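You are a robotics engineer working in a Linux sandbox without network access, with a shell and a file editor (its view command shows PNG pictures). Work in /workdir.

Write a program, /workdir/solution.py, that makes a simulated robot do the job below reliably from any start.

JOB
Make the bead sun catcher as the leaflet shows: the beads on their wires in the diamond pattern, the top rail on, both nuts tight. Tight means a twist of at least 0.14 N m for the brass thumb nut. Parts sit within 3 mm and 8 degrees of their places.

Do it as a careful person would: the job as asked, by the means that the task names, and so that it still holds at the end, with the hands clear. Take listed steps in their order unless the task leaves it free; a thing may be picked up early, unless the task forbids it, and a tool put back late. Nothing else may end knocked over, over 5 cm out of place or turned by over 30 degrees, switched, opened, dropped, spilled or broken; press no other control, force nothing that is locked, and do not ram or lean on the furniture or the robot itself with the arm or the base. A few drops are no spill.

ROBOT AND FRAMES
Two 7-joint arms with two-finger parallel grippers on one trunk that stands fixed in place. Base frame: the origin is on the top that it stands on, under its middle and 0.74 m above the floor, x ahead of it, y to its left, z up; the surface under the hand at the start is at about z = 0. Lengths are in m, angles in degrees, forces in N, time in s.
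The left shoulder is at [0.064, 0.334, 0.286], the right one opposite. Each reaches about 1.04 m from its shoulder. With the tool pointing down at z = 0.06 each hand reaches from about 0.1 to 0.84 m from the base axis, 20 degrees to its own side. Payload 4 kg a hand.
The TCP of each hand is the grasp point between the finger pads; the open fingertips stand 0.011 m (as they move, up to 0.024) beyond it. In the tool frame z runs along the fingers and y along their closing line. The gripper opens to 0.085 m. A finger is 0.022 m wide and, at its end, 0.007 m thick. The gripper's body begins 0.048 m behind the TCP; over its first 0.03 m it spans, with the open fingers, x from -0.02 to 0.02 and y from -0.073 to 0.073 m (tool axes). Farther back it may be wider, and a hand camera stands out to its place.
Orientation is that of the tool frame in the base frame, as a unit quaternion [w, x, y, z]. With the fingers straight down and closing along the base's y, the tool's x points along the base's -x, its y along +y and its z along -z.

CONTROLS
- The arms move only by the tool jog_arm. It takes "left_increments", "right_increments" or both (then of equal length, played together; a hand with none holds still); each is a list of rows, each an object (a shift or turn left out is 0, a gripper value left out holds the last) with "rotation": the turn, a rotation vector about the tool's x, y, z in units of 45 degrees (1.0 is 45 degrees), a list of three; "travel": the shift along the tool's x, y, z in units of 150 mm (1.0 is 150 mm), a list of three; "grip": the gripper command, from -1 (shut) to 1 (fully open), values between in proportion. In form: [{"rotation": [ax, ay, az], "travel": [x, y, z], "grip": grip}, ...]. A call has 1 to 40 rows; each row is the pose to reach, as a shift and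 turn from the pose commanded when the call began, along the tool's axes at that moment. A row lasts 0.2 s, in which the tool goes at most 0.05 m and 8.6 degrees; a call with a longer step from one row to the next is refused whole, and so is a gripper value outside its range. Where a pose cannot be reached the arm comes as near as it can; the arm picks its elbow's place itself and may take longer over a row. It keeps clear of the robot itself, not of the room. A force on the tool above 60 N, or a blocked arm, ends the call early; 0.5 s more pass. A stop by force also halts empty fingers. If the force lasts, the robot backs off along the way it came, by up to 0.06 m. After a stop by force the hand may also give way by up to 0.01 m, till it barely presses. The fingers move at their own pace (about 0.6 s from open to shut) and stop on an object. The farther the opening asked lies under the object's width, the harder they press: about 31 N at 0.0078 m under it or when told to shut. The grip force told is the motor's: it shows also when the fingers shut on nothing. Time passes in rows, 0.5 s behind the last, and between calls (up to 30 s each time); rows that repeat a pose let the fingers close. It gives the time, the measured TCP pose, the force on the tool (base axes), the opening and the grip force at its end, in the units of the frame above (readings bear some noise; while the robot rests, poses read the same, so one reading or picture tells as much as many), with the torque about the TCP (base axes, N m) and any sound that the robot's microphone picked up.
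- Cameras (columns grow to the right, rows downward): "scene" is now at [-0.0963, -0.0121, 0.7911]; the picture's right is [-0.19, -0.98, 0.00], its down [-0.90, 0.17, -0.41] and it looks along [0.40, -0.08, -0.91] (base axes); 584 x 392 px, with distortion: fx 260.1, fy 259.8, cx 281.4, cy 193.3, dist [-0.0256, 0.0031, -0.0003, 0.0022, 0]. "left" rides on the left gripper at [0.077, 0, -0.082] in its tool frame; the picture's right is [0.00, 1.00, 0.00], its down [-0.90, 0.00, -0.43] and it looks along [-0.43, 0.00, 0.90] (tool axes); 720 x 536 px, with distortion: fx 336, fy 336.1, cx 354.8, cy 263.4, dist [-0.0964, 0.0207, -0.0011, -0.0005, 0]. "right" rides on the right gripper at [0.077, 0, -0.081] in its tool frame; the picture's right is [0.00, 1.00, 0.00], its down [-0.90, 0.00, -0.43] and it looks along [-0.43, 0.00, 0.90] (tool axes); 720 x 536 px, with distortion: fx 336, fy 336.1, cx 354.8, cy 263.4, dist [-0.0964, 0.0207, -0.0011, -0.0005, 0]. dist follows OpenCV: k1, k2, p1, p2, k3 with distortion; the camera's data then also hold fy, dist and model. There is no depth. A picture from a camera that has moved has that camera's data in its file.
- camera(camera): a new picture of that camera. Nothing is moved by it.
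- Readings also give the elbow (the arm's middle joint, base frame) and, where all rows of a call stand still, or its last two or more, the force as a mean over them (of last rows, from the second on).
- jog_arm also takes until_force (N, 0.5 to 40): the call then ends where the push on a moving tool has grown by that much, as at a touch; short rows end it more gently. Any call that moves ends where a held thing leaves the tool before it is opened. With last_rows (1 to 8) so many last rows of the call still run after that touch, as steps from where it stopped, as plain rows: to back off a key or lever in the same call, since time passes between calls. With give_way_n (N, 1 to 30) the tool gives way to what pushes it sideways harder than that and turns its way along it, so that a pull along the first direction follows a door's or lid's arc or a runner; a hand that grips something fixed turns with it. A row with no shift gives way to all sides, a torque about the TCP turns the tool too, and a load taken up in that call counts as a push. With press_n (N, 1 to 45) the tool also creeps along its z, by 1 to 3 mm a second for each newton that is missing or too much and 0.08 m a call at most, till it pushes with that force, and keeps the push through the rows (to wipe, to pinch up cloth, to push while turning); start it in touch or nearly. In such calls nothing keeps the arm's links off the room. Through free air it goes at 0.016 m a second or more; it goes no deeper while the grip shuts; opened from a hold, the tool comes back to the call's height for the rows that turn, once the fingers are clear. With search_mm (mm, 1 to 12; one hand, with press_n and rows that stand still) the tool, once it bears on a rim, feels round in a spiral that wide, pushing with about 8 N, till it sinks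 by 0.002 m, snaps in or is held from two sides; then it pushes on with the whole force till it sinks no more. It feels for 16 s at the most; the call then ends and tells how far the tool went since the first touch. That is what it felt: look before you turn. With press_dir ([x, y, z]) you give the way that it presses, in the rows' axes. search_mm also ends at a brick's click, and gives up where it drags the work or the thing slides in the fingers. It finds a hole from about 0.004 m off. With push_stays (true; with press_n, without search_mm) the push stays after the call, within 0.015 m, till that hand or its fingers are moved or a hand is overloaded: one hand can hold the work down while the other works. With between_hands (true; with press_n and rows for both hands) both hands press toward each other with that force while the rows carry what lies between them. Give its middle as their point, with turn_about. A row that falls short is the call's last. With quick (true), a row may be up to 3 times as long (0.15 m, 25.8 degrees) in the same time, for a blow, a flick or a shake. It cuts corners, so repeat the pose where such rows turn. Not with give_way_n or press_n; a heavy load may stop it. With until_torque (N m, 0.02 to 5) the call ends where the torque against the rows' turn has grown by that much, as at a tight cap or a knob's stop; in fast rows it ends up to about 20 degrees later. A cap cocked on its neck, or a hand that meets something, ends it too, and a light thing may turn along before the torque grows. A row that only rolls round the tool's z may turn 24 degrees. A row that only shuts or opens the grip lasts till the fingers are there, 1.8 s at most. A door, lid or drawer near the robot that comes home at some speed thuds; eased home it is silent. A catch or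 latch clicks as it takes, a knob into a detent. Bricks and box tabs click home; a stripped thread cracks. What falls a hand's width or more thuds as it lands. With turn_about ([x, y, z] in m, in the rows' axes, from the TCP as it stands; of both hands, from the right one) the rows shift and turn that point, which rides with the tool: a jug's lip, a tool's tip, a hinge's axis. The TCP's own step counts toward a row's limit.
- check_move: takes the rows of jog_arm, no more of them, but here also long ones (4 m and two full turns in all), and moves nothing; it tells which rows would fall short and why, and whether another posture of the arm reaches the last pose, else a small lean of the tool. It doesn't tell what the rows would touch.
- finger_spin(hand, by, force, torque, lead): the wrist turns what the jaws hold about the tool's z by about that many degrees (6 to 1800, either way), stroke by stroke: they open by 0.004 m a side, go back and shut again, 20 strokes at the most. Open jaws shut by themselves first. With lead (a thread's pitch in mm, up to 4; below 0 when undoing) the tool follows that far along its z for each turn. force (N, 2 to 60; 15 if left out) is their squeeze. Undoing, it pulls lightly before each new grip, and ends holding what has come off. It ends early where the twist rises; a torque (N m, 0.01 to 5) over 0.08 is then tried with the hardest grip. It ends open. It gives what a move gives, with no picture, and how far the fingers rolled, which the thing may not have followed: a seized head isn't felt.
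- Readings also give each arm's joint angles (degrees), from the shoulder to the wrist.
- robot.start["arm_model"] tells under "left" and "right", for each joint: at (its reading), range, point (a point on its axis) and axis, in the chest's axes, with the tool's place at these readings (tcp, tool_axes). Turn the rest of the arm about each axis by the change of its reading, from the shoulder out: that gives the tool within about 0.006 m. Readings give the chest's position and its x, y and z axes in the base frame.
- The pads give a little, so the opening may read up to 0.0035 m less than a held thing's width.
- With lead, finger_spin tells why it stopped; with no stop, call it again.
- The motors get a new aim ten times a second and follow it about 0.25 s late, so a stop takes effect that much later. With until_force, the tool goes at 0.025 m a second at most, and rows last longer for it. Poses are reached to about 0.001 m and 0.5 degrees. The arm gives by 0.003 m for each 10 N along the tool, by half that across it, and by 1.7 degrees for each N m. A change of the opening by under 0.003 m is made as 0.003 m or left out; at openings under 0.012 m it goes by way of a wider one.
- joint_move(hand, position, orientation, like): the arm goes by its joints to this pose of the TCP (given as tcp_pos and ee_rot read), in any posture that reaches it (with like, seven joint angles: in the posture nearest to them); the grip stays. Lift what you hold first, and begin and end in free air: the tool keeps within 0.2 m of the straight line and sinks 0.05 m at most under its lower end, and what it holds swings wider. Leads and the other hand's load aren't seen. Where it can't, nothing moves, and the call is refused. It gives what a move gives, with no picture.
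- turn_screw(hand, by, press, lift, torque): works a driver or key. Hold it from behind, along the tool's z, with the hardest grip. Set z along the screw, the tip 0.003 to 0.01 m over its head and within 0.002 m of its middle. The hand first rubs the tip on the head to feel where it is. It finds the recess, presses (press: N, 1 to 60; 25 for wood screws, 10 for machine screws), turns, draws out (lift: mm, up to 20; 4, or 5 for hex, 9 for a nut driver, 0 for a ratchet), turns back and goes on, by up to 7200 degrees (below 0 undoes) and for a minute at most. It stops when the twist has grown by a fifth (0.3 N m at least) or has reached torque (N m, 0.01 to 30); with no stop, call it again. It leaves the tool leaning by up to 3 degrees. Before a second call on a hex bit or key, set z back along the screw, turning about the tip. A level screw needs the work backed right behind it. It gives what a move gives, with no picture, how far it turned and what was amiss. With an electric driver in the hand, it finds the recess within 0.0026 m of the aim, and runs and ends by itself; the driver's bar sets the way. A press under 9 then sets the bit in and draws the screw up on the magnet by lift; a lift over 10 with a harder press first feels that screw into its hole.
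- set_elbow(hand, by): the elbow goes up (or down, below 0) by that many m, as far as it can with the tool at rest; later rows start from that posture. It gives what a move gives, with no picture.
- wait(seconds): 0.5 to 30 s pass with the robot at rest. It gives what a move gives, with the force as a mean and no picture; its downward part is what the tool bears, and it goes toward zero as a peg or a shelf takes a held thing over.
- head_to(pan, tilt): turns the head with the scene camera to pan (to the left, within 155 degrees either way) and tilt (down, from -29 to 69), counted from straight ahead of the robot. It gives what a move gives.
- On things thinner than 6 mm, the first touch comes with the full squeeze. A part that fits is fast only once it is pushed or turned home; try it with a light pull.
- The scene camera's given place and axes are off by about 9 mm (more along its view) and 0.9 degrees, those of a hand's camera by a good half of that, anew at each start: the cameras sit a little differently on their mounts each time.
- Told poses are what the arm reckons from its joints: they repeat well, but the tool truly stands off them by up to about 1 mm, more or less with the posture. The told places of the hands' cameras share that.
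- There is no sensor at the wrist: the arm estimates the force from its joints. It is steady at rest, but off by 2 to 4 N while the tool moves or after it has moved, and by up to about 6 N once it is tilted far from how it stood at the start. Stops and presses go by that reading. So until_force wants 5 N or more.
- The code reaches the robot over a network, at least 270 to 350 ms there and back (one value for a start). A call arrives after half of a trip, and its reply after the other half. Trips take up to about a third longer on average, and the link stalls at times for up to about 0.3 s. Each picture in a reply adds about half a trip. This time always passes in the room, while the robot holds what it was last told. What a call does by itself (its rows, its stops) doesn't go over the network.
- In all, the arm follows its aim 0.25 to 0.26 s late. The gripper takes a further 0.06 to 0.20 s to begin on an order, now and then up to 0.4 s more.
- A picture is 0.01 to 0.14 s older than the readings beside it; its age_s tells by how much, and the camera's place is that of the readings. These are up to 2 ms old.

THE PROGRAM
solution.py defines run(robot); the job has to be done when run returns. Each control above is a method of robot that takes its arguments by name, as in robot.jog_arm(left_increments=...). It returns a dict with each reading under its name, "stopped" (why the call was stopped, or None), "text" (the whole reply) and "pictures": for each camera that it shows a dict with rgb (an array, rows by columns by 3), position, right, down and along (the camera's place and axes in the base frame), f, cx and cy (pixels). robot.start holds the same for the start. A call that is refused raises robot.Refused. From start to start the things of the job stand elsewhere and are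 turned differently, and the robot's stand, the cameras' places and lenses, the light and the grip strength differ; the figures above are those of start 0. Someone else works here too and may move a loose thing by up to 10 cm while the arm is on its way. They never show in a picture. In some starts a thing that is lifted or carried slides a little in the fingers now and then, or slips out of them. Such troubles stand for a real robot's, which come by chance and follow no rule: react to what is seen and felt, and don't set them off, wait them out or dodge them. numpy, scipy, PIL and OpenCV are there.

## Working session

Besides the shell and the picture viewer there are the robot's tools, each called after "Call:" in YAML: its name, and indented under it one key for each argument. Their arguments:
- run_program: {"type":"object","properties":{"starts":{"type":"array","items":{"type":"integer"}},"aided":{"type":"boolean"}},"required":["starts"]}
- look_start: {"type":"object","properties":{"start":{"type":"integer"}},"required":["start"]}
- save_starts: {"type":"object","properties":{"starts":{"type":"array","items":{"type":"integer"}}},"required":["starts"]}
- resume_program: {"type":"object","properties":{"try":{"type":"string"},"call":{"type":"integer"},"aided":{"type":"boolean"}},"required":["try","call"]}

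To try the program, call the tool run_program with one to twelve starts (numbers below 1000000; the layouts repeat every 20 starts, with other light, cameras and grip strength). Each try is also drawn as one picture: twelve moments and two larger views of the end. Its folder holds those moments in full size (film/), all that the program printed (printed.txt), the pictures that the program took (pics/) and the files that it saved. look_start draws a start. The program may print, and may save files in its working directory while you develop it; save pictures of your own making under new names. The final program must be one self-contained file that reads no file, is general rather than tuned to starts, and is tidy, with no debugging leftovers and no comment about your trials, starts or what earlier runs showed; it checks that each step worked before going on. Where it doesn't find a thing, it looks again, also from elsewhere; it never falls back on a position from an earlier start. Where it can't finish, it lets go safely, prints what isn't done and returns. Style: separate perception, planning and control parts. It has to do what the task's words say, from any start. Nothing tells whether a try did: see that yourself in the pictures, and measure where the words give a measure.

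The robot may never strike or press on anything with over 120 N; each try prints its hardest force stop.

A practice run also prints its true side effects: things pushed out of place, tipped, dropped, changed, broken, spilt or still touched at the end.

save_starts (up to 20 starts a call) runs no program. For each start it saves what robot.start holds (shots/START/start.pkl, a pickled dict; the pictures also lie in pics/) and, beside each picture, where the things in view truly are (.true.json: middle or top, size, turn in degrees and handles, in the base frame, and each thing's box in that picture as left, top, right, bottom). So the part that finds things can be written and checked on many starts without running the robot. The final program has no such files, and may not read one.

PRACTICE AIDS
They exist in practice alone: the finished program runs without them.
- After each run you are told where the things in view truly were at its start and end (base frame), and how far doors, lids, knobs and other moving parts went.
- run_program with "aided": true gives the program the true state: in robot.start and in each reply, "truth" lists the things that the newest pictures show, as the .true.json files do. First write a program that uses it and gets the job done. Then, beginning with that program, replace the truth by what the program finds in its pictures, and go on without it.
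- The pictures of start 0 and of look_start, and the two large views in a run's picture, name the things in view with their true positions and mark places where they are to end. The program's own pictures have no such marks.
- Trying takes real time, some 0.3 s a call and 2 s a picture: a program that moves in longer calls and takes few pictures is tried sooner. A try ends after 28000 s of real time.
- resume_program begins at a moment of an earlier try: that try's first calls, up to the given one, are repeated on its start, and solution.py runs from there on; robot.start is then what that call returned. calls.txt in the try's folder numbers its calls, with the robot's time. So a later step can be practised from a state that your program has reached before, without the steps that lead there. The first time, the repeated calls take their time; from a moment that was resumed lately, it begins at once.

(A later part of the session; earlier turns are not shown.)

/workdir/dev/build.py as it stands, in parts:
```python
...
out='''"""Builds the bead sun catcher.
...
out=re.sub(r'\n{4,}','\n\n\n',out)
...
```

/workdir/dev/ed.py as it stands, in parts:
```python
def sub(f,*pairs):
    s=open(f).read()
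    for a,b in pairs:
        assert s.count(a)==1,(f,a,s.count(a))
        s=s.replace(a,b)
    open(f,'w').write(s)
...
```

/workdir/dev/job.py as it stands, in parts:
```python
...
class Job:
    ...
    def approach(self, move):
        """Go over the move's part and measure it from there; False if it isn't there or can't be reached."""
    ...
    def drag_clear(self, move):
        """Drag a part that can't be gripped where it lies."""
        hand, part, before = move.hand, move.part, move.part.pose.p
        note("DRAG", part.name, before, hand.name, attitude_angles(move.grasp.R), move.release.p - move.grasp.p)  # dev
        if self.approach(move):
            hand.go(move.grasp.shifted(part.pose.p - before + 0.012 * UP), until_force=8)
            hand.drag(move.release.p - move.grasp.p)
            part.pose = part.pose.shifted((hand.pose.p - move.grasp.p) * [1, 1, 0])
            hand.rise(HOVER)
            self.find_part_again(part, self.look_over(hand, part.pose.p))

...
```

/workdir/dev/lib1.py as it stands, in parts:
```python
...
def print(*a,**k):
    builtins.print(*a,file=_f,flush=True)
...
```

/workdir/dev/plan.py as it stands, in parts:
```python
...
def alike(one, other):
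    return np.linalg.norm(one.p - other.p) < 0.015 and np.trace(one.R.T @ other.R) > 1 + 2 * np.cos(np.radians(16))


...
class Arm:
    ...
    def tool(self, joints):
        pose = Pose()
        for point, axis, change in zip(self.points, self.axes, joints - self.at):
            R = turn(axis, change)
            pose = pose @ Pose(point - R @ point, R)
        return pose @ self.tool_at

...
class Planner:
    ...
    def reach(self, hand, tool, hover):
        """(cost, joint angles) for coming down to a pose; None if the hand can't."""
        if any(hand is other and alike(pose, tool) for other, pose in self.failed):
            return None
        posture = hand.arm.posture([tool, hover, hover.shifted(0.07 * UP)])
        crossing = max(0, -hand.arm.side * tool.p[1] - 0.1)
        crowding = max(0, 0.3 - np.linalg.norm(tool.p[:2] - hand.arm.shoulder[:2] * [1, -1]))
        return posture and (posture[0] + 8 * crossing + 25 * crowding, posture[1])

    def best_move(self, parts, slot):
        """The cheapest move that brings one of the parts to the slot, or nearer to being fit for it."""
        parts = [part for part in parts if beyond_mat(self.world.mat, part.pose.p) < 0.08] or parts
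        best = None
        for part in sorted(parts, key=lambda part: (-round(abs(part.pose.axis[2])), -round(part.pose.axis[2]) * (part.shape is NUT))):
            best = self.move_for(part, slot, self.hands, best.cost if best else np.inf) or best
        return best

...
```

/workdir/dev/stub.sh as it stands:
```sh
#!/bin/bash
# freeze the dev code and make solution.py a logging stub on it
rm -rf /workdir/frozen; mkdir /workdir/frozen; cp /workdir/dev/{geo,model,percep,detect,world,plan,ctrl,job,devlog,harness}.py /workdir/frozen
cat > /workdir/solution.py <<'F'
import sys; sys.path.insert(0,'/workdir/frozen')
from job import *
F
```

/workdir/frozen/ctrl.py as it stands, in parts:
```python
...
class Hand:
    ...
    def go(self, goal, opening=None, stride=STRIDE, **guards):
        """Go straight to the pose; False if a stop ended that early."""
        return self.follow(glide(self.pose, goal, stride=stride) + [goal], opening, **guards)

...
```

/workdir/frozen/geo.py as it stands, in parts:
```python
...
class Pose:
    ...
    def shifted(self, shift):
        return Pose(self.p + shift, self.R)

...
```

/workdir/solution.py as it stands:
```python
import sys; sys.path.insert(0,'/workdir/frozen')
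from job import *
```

```bash
cd /workdir; cat dev/ed.py; cat dev/devlog.py dev/harness.py dev/digest.sh; rm -rf bak; mkdir bak; cp dev/*.py bak/
cd dev; python - <<'E'
from ed import *
sub('plan.py',
("""        if any(hand is other and alike(pose, tool) for other, pose in self.failed):
            return None
        posture = hand.arm.posture([tool, hover, hover.shifted(0.07 * UP)])
        crossing = max(0, -hand.arm.side * tool.p[1] - 0.1)
        crowding = max(0, 0.3 - np.linalg.norm(tool.p[:2] - hand.arm.shoulder[:2] * [1, -1]))
""","""        crossing = max(0, -hand.arm.side * tool.p[1] - 0.1)
        crowding = max(0, 0.3 - np.linalg.norm(tool.p[:2] - hand.arm.shoulder[:2] * [1, -1]))
        if crowding > 0.15 or any(hand is other and alike(pose, tool) for other, pose in self.failed):
            return None
        posture = hand.arm.posture([tool, hover, hover.shifted(0.07 * UP)])
"""))
sub('job.py',
('''        """Drag a part that can't be gripped where it lies."""''','''        """Drag a part that can't be gripped where it lies, if a close look bears that out."""'''),
("        if self.approach(move):\n            hand.go(move.grasp.shifted","        if self.approach(move) and not self.planner.best_move([part], None):\n            hand.go(move.grasp.shifted"))
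E
cd ..; grep -n "crowding" dev/plan.py; grep -n "best_move(\[part\]" dev/job.py; python dev/build.py; python -c "import solution"
```

```text
def sub(f,*pairs):
    s=open(f).read()
    for a,b in pairs:
        assert s.count(a)==1,(f,a,s.count(a))
        s=s.replace(a,b)
    open(f,'w').write(s)
def between(f,a,b,new):
    s=open(f).read(); i=s.index(a); j=s.index(b,i); open(f,'w').write(s[:i]+new+s[j:])
import numpy as np, os, time, pickle
_f=None; clock=[0.0]; ncall=[0]; t0=time.time(); last={}
def fmt(a):
    if isinstance(a,np.ndarray): return '['+' '.join(fmt(x) for x in a)+']' if a.ndim else fmt(float(a))
    if isinstance(a,(tuple,list)): return '('+' '.join(fmt(x) for x in a)+')'
    if isinstance(a,(float,np.floating)): return ('%.4f'%a if abs(a)<1 else '%.1f'%a)
    return str(a)
def note(*a):
    global _f
    if _f is None: _f=open('log.txt','a') if 'runs' in os.getcwd() else open('/tmp/devlog.txt','w')
    print('%.0f'%clock[0],*[fmt(x) for x in a],file=_f,flush=True)
def call(control,args,reply):
    ncall[0]+=1
    if 'clock' in reply: clock[0]=reply['clock']
    if control=='camera':
        note(f'  #{ncall[0]} camera',args['camera'],'rt %.0f'%(time.time()-t0)); 
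        p=reply['pictures'][args['camera']]
        if 'runs' in os.getcwd():
            import cv2
            os.makedirs('shots',exist_ok=True)
            pickle.dump(dict(cam=args['camera'],tag=ncall[0],pic={k:v for k,v in p.items() if k!='rgb'},jpg=cv2.imencode('.png',p['rgb'])[1],read=dict(last),truth=reply.get('truth')),open(f'shots/{ncall[0]}.pkl','wb'))
        return
    extra=[l for l in reply['text'].split('\n') if not l.startswith(('clock','left_','right_','chest','head')) and 'joints allow' not in l and l.strip()]
    if control=='check_move':
        if 'every row' not in reply['text']: note(f'  #{ncall[0]} check',reply['text'][:330].replace('\n',' '))
        return
    last.update({k:v for k,v in reply.items() if k not in('pictures','truth')})
    hs=[h for h in('left','right') if h+'_increments' in args or args.get('hand')==h] or ['left','right']
    for h in hs:
        o={k:v for k,v in args.items() if not k.endswith('increments') and k not in('hand','like','orientation','position')}
        note(f'  #{ncall[0]}',control,h[0],len(args.get(h+'_increments',[])),o or '',np.array(reply[h+'_tcp_pos']),'J',[int(j) for j in reply[h+'_joint angles']],'F',[round(f) for f in reply[h+'_wrist_force']],'op',reply[h+'_opening'],round(float(reply[h+'_gripper_force'])),reply['stopped'] or '',' | '.join(extra)[:500])
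# dev only: checkpoints for resume_program
import pickle, os, sys, glob
import model, devlog
SH={s.name:s for s in(model.BEAD,model.SPACER,model.NUT,model.RAIL,model.BASE,model.MAT,model.LEAFLET)}
class P(pickle.Pickler):
    def persistent_id(s,o):
        if isinstance(o,model.Shape): return ('shape',o.name)
        if type(o).__name__=='Link': return ('link',)
def dump(job):
    if 'runs' not in os.getcwd(): return
    os.makedirs('ckpt',exist_ok=True)
    with open(f'ckpt/{devlog.ncall[0]}.pkl','wb') as f: P(f).dump(job)
def load(run,n,link):
    class U(pickle.Unpickler):
        def persistent_load(s,p): return SH[p[1]] if p[0]=='shape' else link
    d=sorted(glob.glob(f'/workdir/runs/{run}*'))[-1]; devlog.ncall[0]=n
    if link is not None: devlog.last.update({k:v for k,v in link.readings.items() if k not in('pictures','truth')})
    return U(open(f'{d}/ckpt/{n}.pkl','rb')).load()
#!/bin/bash
# anomalies of a run
for d in /workdir/runs/$1_*; do echo "== $(basename $d) $(grep -m1 ' world ' $d/log.txt) end $(tail -1 $d/log.txt | cut -d' ' -f1) checks $(grep -c ' check ' $d/log.txt) swings $(grep -c joint_move $d/log.txt)"; grep -E "heard|RETURN|refind|FAILED|failed|NOT SEATED|LOST|PUT BACK|REPLAN|DRAG|INSPECT|EASE| survey | gone | new |held None|base .* False|stopped in|out of reach|Refused|spun .* None" $d/log.txt | sed -E 's/stopped in row [0-9]+ \((left|right) hand\)//; s/; the commanded.*//; s/J \([^)]*\)//; s/the force on the tool changed by as much as was asked/touch/' | awk '$1>25' | grep -vE "until_force': 6\} \[[^ ]+ [^ ]+ 0.0[3-6].*touch" | cut -c1-${2:-150}; done
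307:        crowding = max(0, 0.3 - np.linalg.norm(tool.p[:2] - hand.arm.shoulder[:2] * [1, -1]))
308:        if crowding > 0.15 or any(hand is other and alike(pose, tool) for other, pose in self.failed):
311:        return posture and (posture[0] + 8 * crossing + 25 * crowding, posture[1])
141:        if self.approach(move) and not self.planner.best_move([part], None):
2138 lines; longest 135
```

Call:
run_program:
  starts: [23,24,27,40]

```text
start 23: the program ran to its end; ended at 1234 s after 436 calls; force stops 0; side effects: none; picture: runs/020_start23/film.png
truly, at the start (base frame, m): sun catcher base middle [0.35, 0.007, 0.068], turned -90.0 degrees; blue resin bead middle [0.225, -0.345, 0.011], turned -88.0 degrees; white resin bead middle [0.243, 0.226, 0.021], turned 85.0 degrees; red resin bead middle [0.36, -0.302, 0.021], turned 124.0 degrees; white resin bead middle [0.326, 0.236, 0.021], turned 134.0 degrees; blue resin bead middle [0.289, 0.189, 0.021], turned 92.0 degrees; white resin bead middle [0.285, -0.086, 0.021], turned -55.0 degrees; red resin bead middle [0.176, 0.248, 0.011], turned -59.0 degrees; yellow resin bead middle [0.414, 0.032, 0.021], turned -63.0 degrees; red resin bead middle [0.462, 0.177, 0.021], turned 100.0 degrees; white resin bead middle [0.449, -0.128, 0.021], turned -19.0 degrees; blue resin bead middle [0.418, 0.21, 0.021], turned -71.0 degrees; white resin bead middle [0.141, -0.265, 0.011], turned -76.0 degrees; red resin bead middle [0.158, 0.158, 0.012], turned 160.0 degrees; white resin bead middle [0.311, -0.284, 0.021], turned 17.0 degrees; blue resin bead middle [0.33, 0.159, 0.021], turned 84.0 degrees
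truly, at the end (base frame, m): sun catcher base middle [0.349, 0.004, 0.068], turned -95.0 degrees; blue resin bead middle [0.345, -0.054, 0.089], turned -44.0 degrees; white resin bead middle [0.347, -0.025, 0.089], turned 165.0 degrees; red resin bead middle [0.347, -0.024, 0.067], turned 133.0 degrees; white resin bead middle [0.347, -0.024, 0.045], turned 125.0 degrees; blue resin bead middle [0.354, 0.062, 0.045], turned 68.0 degrees; white resin bead middle [0.345, -0.053, 0.067], turned -5.0 degrees; red resin bead middle [0.352, 0.032, 0.067], turned -137.0 degrees; yellow resin bead middle [0.349, 0.004, 0.067], turned -122.0 degrees; red resin bead middle [0.348, 0.004, 0.045], turned 65.0 degrees; white resin bead middle [0.351, 0.032, 0.045], turned -28.0 degrees; blue resin bead middle [0.354, 0.061, 0.089], turned 165.0 degrees; white resin bead middle [0.352, 0.033, 0.089], turned 164.0 degrees; red resin bead middle [0.349, 0.003, 0.089], turned 68.0 degrees; white resin bead middle [0.354, 0.061, 0.067], turned 28.0 degrees; blue resin bead middle [0.345, -0.054, 0.045], turned 83.0 degrees
The sun catcher is made and both nuts are tight.

start 24: the program ran to its end; ended at 1112 s after 387 calls; force stops 0; side effects: none; picture: runs/020_start24/film.png
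truly, at the start (base frame, m): sun catcher base middle [0.35, 0.007, 0.068], turned -90.0 degrees; blue resin bead middle [0.165, -0.108, 0.011], turned 54.0 degrees; white resin bead middle [0.487, 0.287, 0.012], turned 101.0 degrees; red resin bead middle [0.287, -0.217, 0.021], turned -90.0 degrees; white resin bead middle [0.399, 0.337, 0.012], turned -2.0 degrees; blue resin bead middle [0.169, 0.315, 0.012], turned 92.0 degrees; white resin bead middle [0.144, -0.211, 0.011], turned -149.0 degrees; red resin bead middle [0.483, 0.221, 0.011], turned 93.0 degrees; yellow resin bead middle [0.354, -0.257, 0.021], turned -17.0 degrees; red resin bead middle [0.382, 0.208, 0.021], turned 10.0 degrees; white resin bead middle [0.512, -0.088, 0.011], turned 84.0 degrees; blue resin bead middle [0.297, 0.178, 0.021], turned 28.0 degrees; white resin bead middle [0.144, -0.276, 0.011], turned -64.0 degrees; red resin bead middle [0.194, 0.266, 0.021], turned 6.0 degrees; white resin bead middle [0.315, -0.316, 0.011], turned 137.0 degrees; blue resin bead middle [0.432, 0.157, 0.021], turned 102.0 degrees
truly, at the end (base frame, m): sun catcher base middle [0.349, 0.006, 0.068], turned -92.0 degrees; blue resin bead middle [0.347, -0.052, 0.089], turned 78.0 degrees; white resin bead middle [0.35, 0.034, 0.089], turned -79.0 degrees; red resin bead middle [0.348, -0.022, 0.067], turned -87.0 degrees; white resin bead middle [0.348, -0.022, 0.089], turned -35.0 degrees; blue resin bead middle [0.351, 0.064, 0.089], turned 32.0 degrees; white resin bead middle [0.347, -0.052, 0.067], turned -95.0 degrees; red resin bead middle [0.349, 0.007, 0.089], turned 16.0 degrees; yellow resin bead middle [0.348, 0.006, 0.067], turned -2.0 degrees; red resin bead middle [0.348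, 0.006, 0.045], turned -19.0 degrees; white resin bead middle [0.347, -0.022, 0.045], turned 135.0 degrees; blue resin bead middle [0.351, 0.064, 0.045], turned 34.0 degrees; white resin bead middle [0.351, 0.064, 0.067], turned -172.0 degrees; red resin bead middle [0.35, 0.034, 0.067], turned 101.0 degrees; white resin bead middle [0.349, 0.034, 0.045], turned 151.0 degrees; blue resin bead middle [0.347, -0.052, 0.045], turned 93.0 degrees
The sun catcher is made and both nuts are tight.

start 27: the program ran to its end; ended at 1094 s after 365 calls; force stops 0; side effects: none; picture: runs/020_start27/film.png
truly, at the start (base frame, m): sun catcher base middle [0.35, 0.007, 0.068], turned -90.0 degrees; blue resin bead middle [0.175, -0.288, 0.011], turned 71.0 degrees; white resin bead middle [0.237, 0.123, 0.021], turned 47.0 degrees; red resin bead middle [0.291, -0.326, 0.012], turned -174.0 degrees; white resin bead middle [0.323, 0.244, 0.021], turned 21.0 degrees; blue resin bead middle [0.463, 0.305, 0.021], turned 35.0 degrees; white resin bead middle [0.214, -0.207, 0.021], turned -162.0 degrees; red resin bead middle [0.175, 0.132, 0.011], turned -105.0 degrees; yellow resin bead middle [0.423, 0.052, 0.021], turned -76.0 degrees; red resin bead middle [0.417, 0.275, 0.021], turned -130.0 degrees; white resin bead middle [0.361, -0.234, 0.021], turned 89.0 degrees; blue resin bead middle [0.461, 0.201, 0.021], turned -178.0 degrees; white resin bead middle [0.235, -0.354, 0.011], turned 80.0 degrees; red resin bead middle [0.255, 0.273, 0.021], turned -50.0 degrees; white resin bead middle [0.373, -0.321, 0.011], turned 152.0 degrees; blue resin bead middle [0.178, 0.189, 0.011], turned 163.0 degrees
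truly, at the end (base frame, m): sun catcher base middle [0.35, 0.007, 0.068], turned -91.0 degrees; blue resin bead middle [0.349, -0.051, 0.089], turned 120.0 degrees; white resin bead middle [0.351, 0.036, 0.045], turned 92.0 degrees; red resin bead middle [0.35, 0.007, 0.089], turned 179.0 degrees; white resin bead middle [0.349, -0.022, 0.045], turned 3.0 degrees; blue resin bead middle [0.35, -0.052, 0.045], turned 4.0 degrees; white resin bead middle [0.349, -0.022, 0.089], turned -160.0 degrees; red resin bead middle [0.351, 0.035, 0.067], turned -29.0 degrees; yellow resin bead middle [0.35, 0.007, 0.067], turned -102.0 degrees; red resin bead middle [0.351, 0.006, 0.045], turned -176.0 degrees; white resin bead middle [0.351, 0.064, 0.067], turned 113.0 degrees; blue resin bead middle [0.351, 0.065, 0.045], turned 163.0 degrees; white resin bead middle [0.35, 0.035, 0.089], turned 154.0 degrees; red resin bead middle [0.35, -0.022, 0.067], turned 24.0 degrees; white resin bead middle [0.35, -0.051, 0.067], turned -179.0 degrees; blue resin bead middle [0.351, 0.064, 0.089], turned -122.0 degrees
The sun catcher is made and both nuts are tight.

start 40: the program ran to its end; ended at 1122 s after 393 calls; force stops 0; side effects: none; picture: runs/020_start40/film.png
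truly, at the start (base frame, m): sun catcher base middle [0.305, -0.087, 0.068], turned 88.0 degrees; blue resin bead middle [0.145, -0.051, 0.021], turned 98.0 degrees; white resin bead middle [0.261, 0.281, 0.011], turned 89.0 degrees; red resin bead middle [0.29, -0.349, 0.021], turned 58.0 degrees; white resin bead middle [0.247, 0.217, 0.021], turned 135.0 degrees; blue resin bead middle [0.176, 0.137, 0.021], turned -26.0 degrees; red resin bead middle [0.393, 0.279, 0.011], turned -30.0 degrees; yellow resin bead middle [0.396, -0.212, 0.021], turned 139.0 degrees; red resin bead middle [0.093, 0.196, 0.011], turned -52.0 degrees; white resin bead middle [0.336, -0.247, 0.021], turned 70.0 degrees; blue resin bead middle [0.246, 0.117, 0.021], turned 102.0 degrees; white resin bead middle [0.234, -0.273, 0.021], turned -11.0 degrees; red resin bead middle [0.381, 0.162, 0.021], turned 23.0 degrees; white resin bead middle [0.412, -0.404, 0.011], turned -96.0 degrees; blue resin bead middle [0.345, 0.258, 0.021], turned 105.0 degrees; pale top rail middle [0.088, -0.012, 0.006], turned 89.0 degrees
truly, at the end (base frame, m): sun catcher base middle [0.302, -0.086, 0.068], turned 86.0 degrees; blue resin bead middle [0.297, -0.144, 0.045], turned 67.0 degrees; white resin bead middle [0.303, -0.057, 0.089], turned 115.0 degrees; red resin bead middle [0.301, -0.086, 0.045], turned 109.0 degrees; white resin bead middle [0.305, -0.029, 0.067], turned 95.0 degrees; blue resin bead middle [0.305, -0.029, 0.089], turned -35.0 degrees; white resin bead middle [0.299, -0.115, 0.089], turned 57.0 degrees; red resin bead middle [0.301, -0.086, 0.089], turned -36.0 degrees; yellow resin bead middle [0.301, -0.086, 0.067], turned 171.0 degrees; red resin bead middle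 [0.303, -0.058, 0.067], turned -111.0 degrees; white resin bead middle [0.303, -0.058, 0.045], turned 81.0 degrees; blue resin bead middle [0.305, -0.029, 0.045], turned 89.0 degrees; white resin bead middle [0.297, -0.144, 0.067], turned 51.0 degrees; red resin bead middle [0.3, -0.115, 0.067], turned 24.0 degrees; white resin bead middle [0.299, -0.115, 0.045], turned -45.0 degrees; blue resin bead middle [0.297, -0.144, 0.089], turned 77.0 degrees
The sun catcher is made and both nuts are tight.
```

View /workdir/runs/020_start23/film.png

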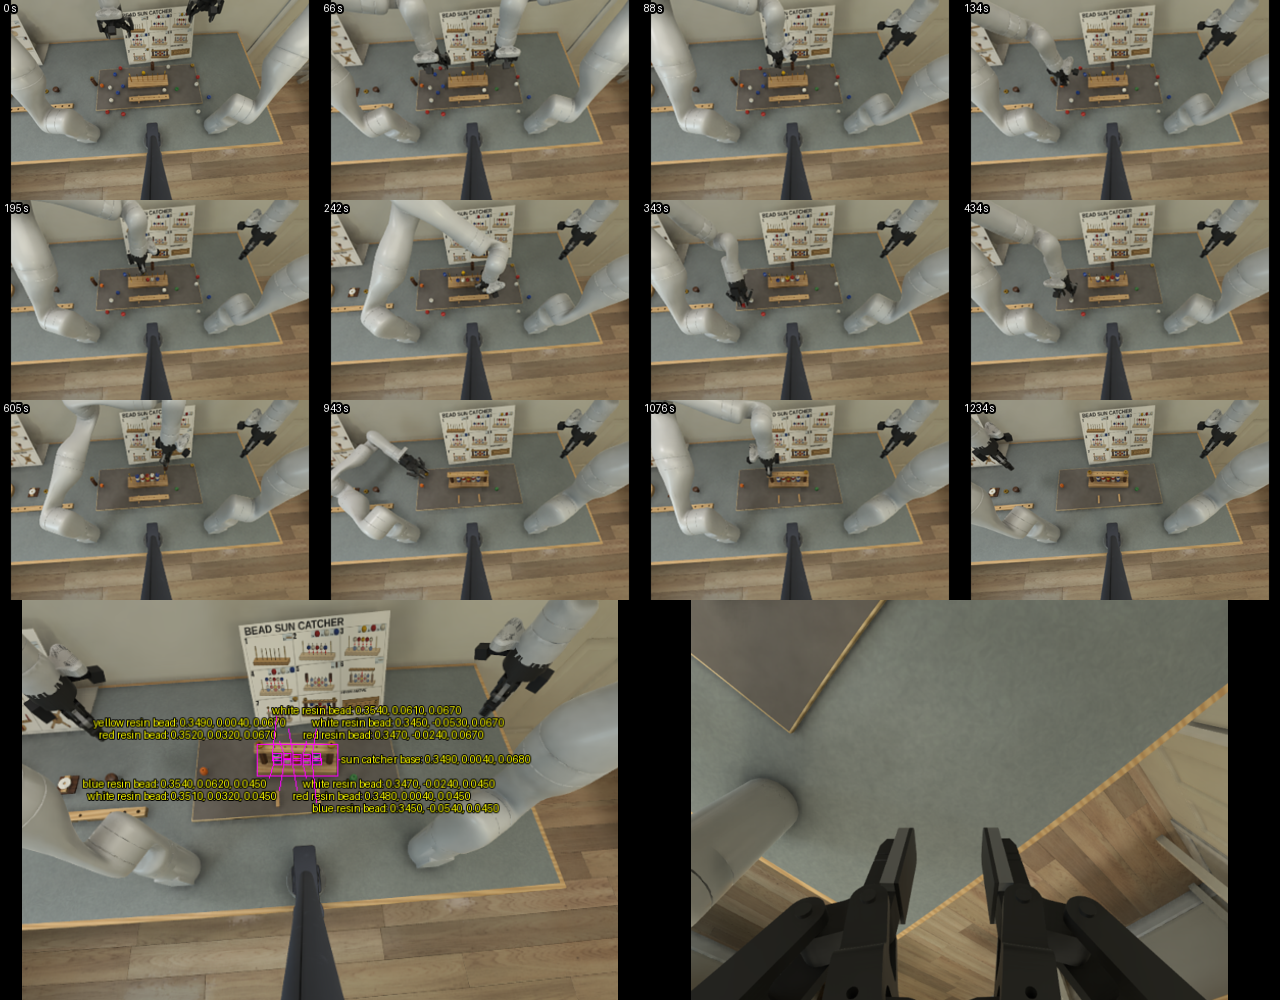

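```bash
cd /workdir; cp solution.py bak/solution_020.py; ls runs/020_start23 runs/020_start23/film; head -5 runs/020_start23/calls.txt
```

```text
runs/020_start23:
calls.txt
film
film.png
pics
printed.txt
solution.py

runs/020_start23/film:
00_0s.png
01_66s.png
02_88s.png
03_134s.png
04_195s.png
05_242s.png
06_343s.png
07_434s.png
08_605s.png
09_943s.png
10_1076s.png
11_1234s.png
1 1.6 s jog_arm
2 2.9 s jog_arm
3 8.7 s joint_move
4 10.0 s jog_arm
5 14.5 s joint_move
```

```bash
cd /workdir; python - <<'E'
import cv2
a=cv2.imread('runs/020_start23/film.png'); print(a.shape)
c=a[700:830,220:380]
b=cv2.imread('runs/020_start23/film/11_1234s.png'); print(b.shape)
f=cv2.imread('runs/020_start23/film/00_0s.png')
import numpy as np
s=b.shape[1]/596
def cr(im): return cv2.resize(im[int(100*s):int(230*s),int(198*s):int(358*s)],(640,520),interpolation=cv2.INTER_CUBIC)
cv2.imwrite('v/a.png',np.hstack([cv2.resize(c,(640,520),interpolation=cv2.INTER_CUBIC),cr(b)]))
E
for d in runs/019_*; do echo == $d; grep -E "finger_spin|spun| base " $d/log.txt | tail -32 | grep -E "finger_spin|base" | sed -E "s/J \([^)]*\)//; s/\[0[^]]*\]  F/F/" | cut -c1-210 | tail -7; done | head -40
```

```text
(1000, 1280, 3)
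(400, 640, 3)
== runs/019_start20
1112   #431 finger_spin r 0 {'by': 1080, 'torque': 0.07, 'lead': 1.25} F (2 -1 3) op 0.0323 0  fingers rolled: 900.0 | strokes: 6
1112 base [0.4915 0.4991 -0.0245] -0.1343 0.8360 0.9193 0.6491 True
1162   #434 finger_spin r 0 {'by': 1080, 'torque': 0.07, 'lead': 1.25} F (3 -2 2) op 0.0323 0 the twist at the wrist rose to the torque asked for fingers rolled: 361.0 | strokes: 5 | stopped: the twist at the w
1162 base [-0.9000 -0.4712 -0.0344] 0.0826 0.8600 0.9582 0.5012 True
1177   #437 finger_spin r 0 {'by': 90, 'torque': 0.15, 'force': 60} F (2 1 1) op 0.0323 0 the twist at the wrist rose to the torque asked for fingers rolled: 2.0 | strokes: 2 | stopped: the twist at the wrist r
1184   #438 finger_spin r 0 {'by': 60, 'torque': 0.22, 'force': 60} F (1 -2 1) op 0.0326 0  fingers rolled: 60.0 | strokes: 1
1184 base [0.9638 0.8312 0.0257] -0.0107 0.8629 0.9216 0.6532 True
== runs/019_start25
1069   #383 finger_spin l 0 {'by': 1080, 'torque': 0.07, 'lead': 1.25} F (0 2 -2) op 0.0324 0  fingers rolled: 890.0 | strokes: 6
1069 base [0.0494 0.6682 -0.1539] -0.0592 0.7943 0.8802 0.5697 True
1122   #386 finger_spin l 0 {'by': 1080, 'torque': 0.07, 'lead': 1.25} F (0 2 0) op 0.0324 0 the twist at the wrist rose to the torque asked for fingers rolled: 476.0 | strokes: 5 | stopped: the twist at the wr
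1122 base [-1.2 -0.5940 0.4673] 0.0683 0.7851 0.8395 0.7002 True
1137   #389 finger_spin l 0 {'by': 90, 'torque': 0.15, 'force': 60} F (0 1 -1) op 0.0331 0 the twist at the wrist rose to the torque asked for fingers rolled: 2.0 | strokes: 2 | stopped: the twist at the wrist 
1150   #390 finger_spin l 0 {'by': 60, 'torque': 0.22, 'force': 60} F (0 3 -2) op 0.0324 0 the twist at the wrist rose to the torque asked for fingers rolled: 2.0 | strokes: 2 | stopped: the twist at the wrist 
1150 base [-0.1342 0.6327 -0.4667] 0.0046 0.8524 0.9100 0.6853 True
== runs/019_start31
987   #349 finger_spin r 0 {'by': 1080, 'torque': 0.07, 'lead': 1.25} F (-1 -1 0) op 0.0323 0  fingers rolled: 900.0 | strokes: 6
987 base [0.4107 -0.0661 -0.0023] -0.0976 0.8563 0.9233 0.7005 True
1039   #352 finger_spin r 0 {'by': 1080, 'torque': 0.07, 'lead': 1.25} F (0 0 -1) op 0.0327 0 the twist at the wrist rose to the torque asked for fingers rolled: 399.0 | strokes: 5 | stopped: the twist at the w
1039 base [0.3206 -0.5400 0.1366] 0.2851 0.8059 0.8059 0.5005 True
1055   #355 finger_spin r 0 {'by': 90, 'torque': 0.15, 'force': 60} F (-1 -2 0) op 0.0337 0 the twist at the wrist rose to the torque asked for fingers rolled: 17.0 | strokes: 2 | stopped: the twist at the wris
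1063   #356 finger_spin r 0 {'by': 60, 'torque': 0.22, 'force': 60} F (-1 -2 -1) op 0.0323 0  fingers rolled: 60.0 | strokes: 1
1063 base [2.5 -1.3 -0.1373] -2.2 0.8734 0.9379 0.7175 True
== runs/019_start34
1011   #358 finger_spin r 0 {'by': 1080, 'torque': 0.07, 'lead': 1.25} F (-1 3 0) op 0.0327 0  fingers rolled: 900.0 | strokes: 6
1011 base [0.2219 0.4475 -0.3037] -0.0148 0.8335 0.8973 0.6417 True
1052   #361 finger_spin r 0 {'by': 1080, 'torque': 0.07, 'lead': 1.25} F (-1 2 -2) op 0.0340 0 the twist at the wrist rose to the torque asked for fingers rolled: 322.0 | strokes: 4 | stopped: the twist at the 
1052 base [-0.2328 -0.1873 0.4269] -0.1311 0.8574 0.9119 0.7325 True
1067   #364 finger_spin r 0 {'by': 90, 'torque': 0.15, 'force': 60} F (0 3 0) op 0.0327 0 the twist at the wrist rose to the torque asked for fingers rolled: 2.0 | strokes: 2 | stopped: the twist at the wrist r
1083   #365 finger_spin r 0 {'by': 60, 'torque': 0.22, 'force': 60} F (-2 0 0) op 0.0335 0  fingers rolled: 60.0 | strokes: 2
1083 base [-0.0785 -0.3506 -0.1368] -0.0830 0.8372 0.8912 0.7058 True
== runs/019_start35
1122   #409 finger_spin l 0 {'by': 1080, 'torque': 0.07, 'lead': 1.25} F (1 0 0) op 0.0324 0  fingers rolled: 890.0 | strokes: 6
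1122 base [1.1 1.5 0.0890] -0.2747 0.7066 0.7610 0.3290 True
1175   #412 finger_spin l 0 {'by': 1080, 'torque': 0.07, 'lead': 1.25} F (0 0 1) op 0.0328 0 the twist at the wrist rose to the torque asked for fingers rolled: 450.0 | strokes: 5 | stopped: the twist at the wr
1175 base [1.1 1.7 -0.2319] -0.2450 0.8564 0.9162 0.6714 True
1192   #415 finger_spin l 0 {'by': 90, 'torque': 0.15, 'force': 60} F (0 1 1) op 0.0328 0 the twist at the wrist rose to the torque asked for fingers rolled: 23.0 | strokes: 2 | stopped: the twist at the wrist 
1199   #416 finger_spin l 0 {'by': 60, 'torque': 0.22, 'force': 60} F (0 1 2) op 0.0328 0  fingers rolled: 60.0 | strokes: 1
1199 base [-0.1909 -0.1376 0.1176] -0.0076 0.7954 0.7954 0.4436 True
```

View /workdir/v/a.png

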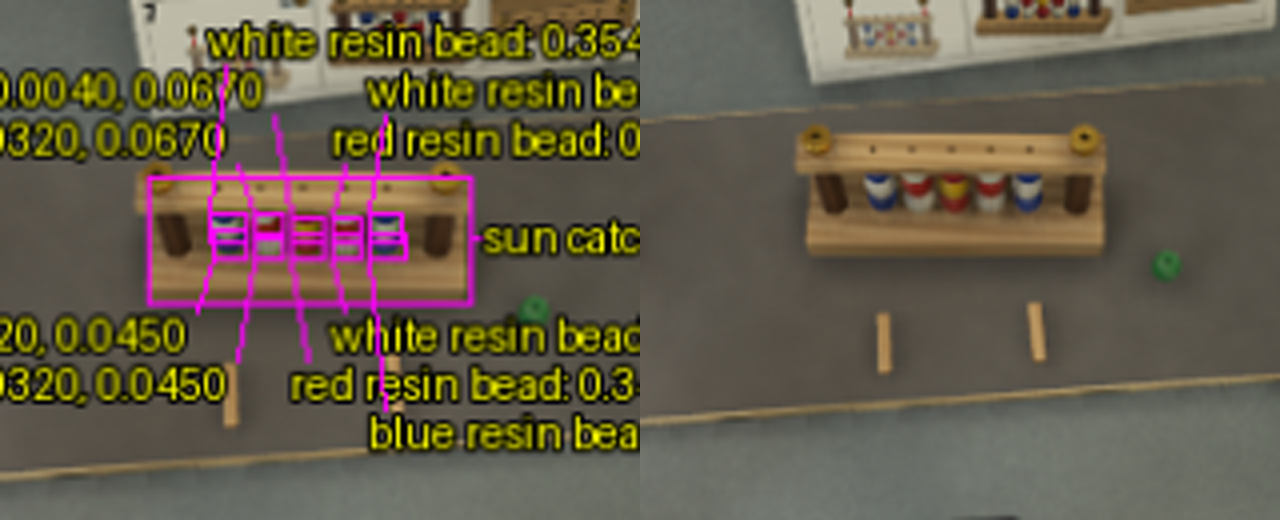

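```bash
cd /workdir
for r in 015 016 017 019; do for d in runs/${r}_*; do echo "$(basename $d): $(grep -E ' gone | LOST|PICK FAILED|NOT SEATED|REPLAN|DRAG|refind| survey ' $d/log.txt | awk '{printf "%s:%s%s ",$1,$2,($2=="gone"?"-"$3:"")}' | cut -c1-200)"; done; done
```

```text
015_start0: 117:PICK 405:gone-rail 
015_start3: 603:survey 949:survey 985:REPLAN 1061:survey 
015_start4: 442:gone-spacer 587:survey 
015_start7: 300:gone-nut 341:PICK 890:REPLAN 
016_start21: 563:LOST 850:LOST 890:survey 964:survey 
016_start22: 403:survey 613:survey 657:survey 805:survey 
016_start26: 619:DRAG 
016_start28: 378:REPLAN 
017_start25: 221:PICK 644:NOT 676:REPLAN 
017_start29: 
017_start30: 
017_start31: 916:NOT 989:NOT 1030:survey 1104:REPLAN 1253:survey 1361:survey 1510:survey 
017_start32: 526:REPLAN 
017_start33: 225:PICK 
017_start35: 84:PICK 425:REPLAN 444:REPLAN 464:REPLAN 484:REPLAN 503:REPLAN 524:REPLAN 544:REPLAN 1413:REPLAN 
017_start36: 597:REPLAN 
019_start20: 552:survey 
019_start25: 
019_start31: 
019_start34: 
019_start35: 
019_start37: 
019_start38: 
019_start39: 898:REPLAN 
```

```bash
cd /workdir; dev/stub.sh
```

```text
(no output)
```

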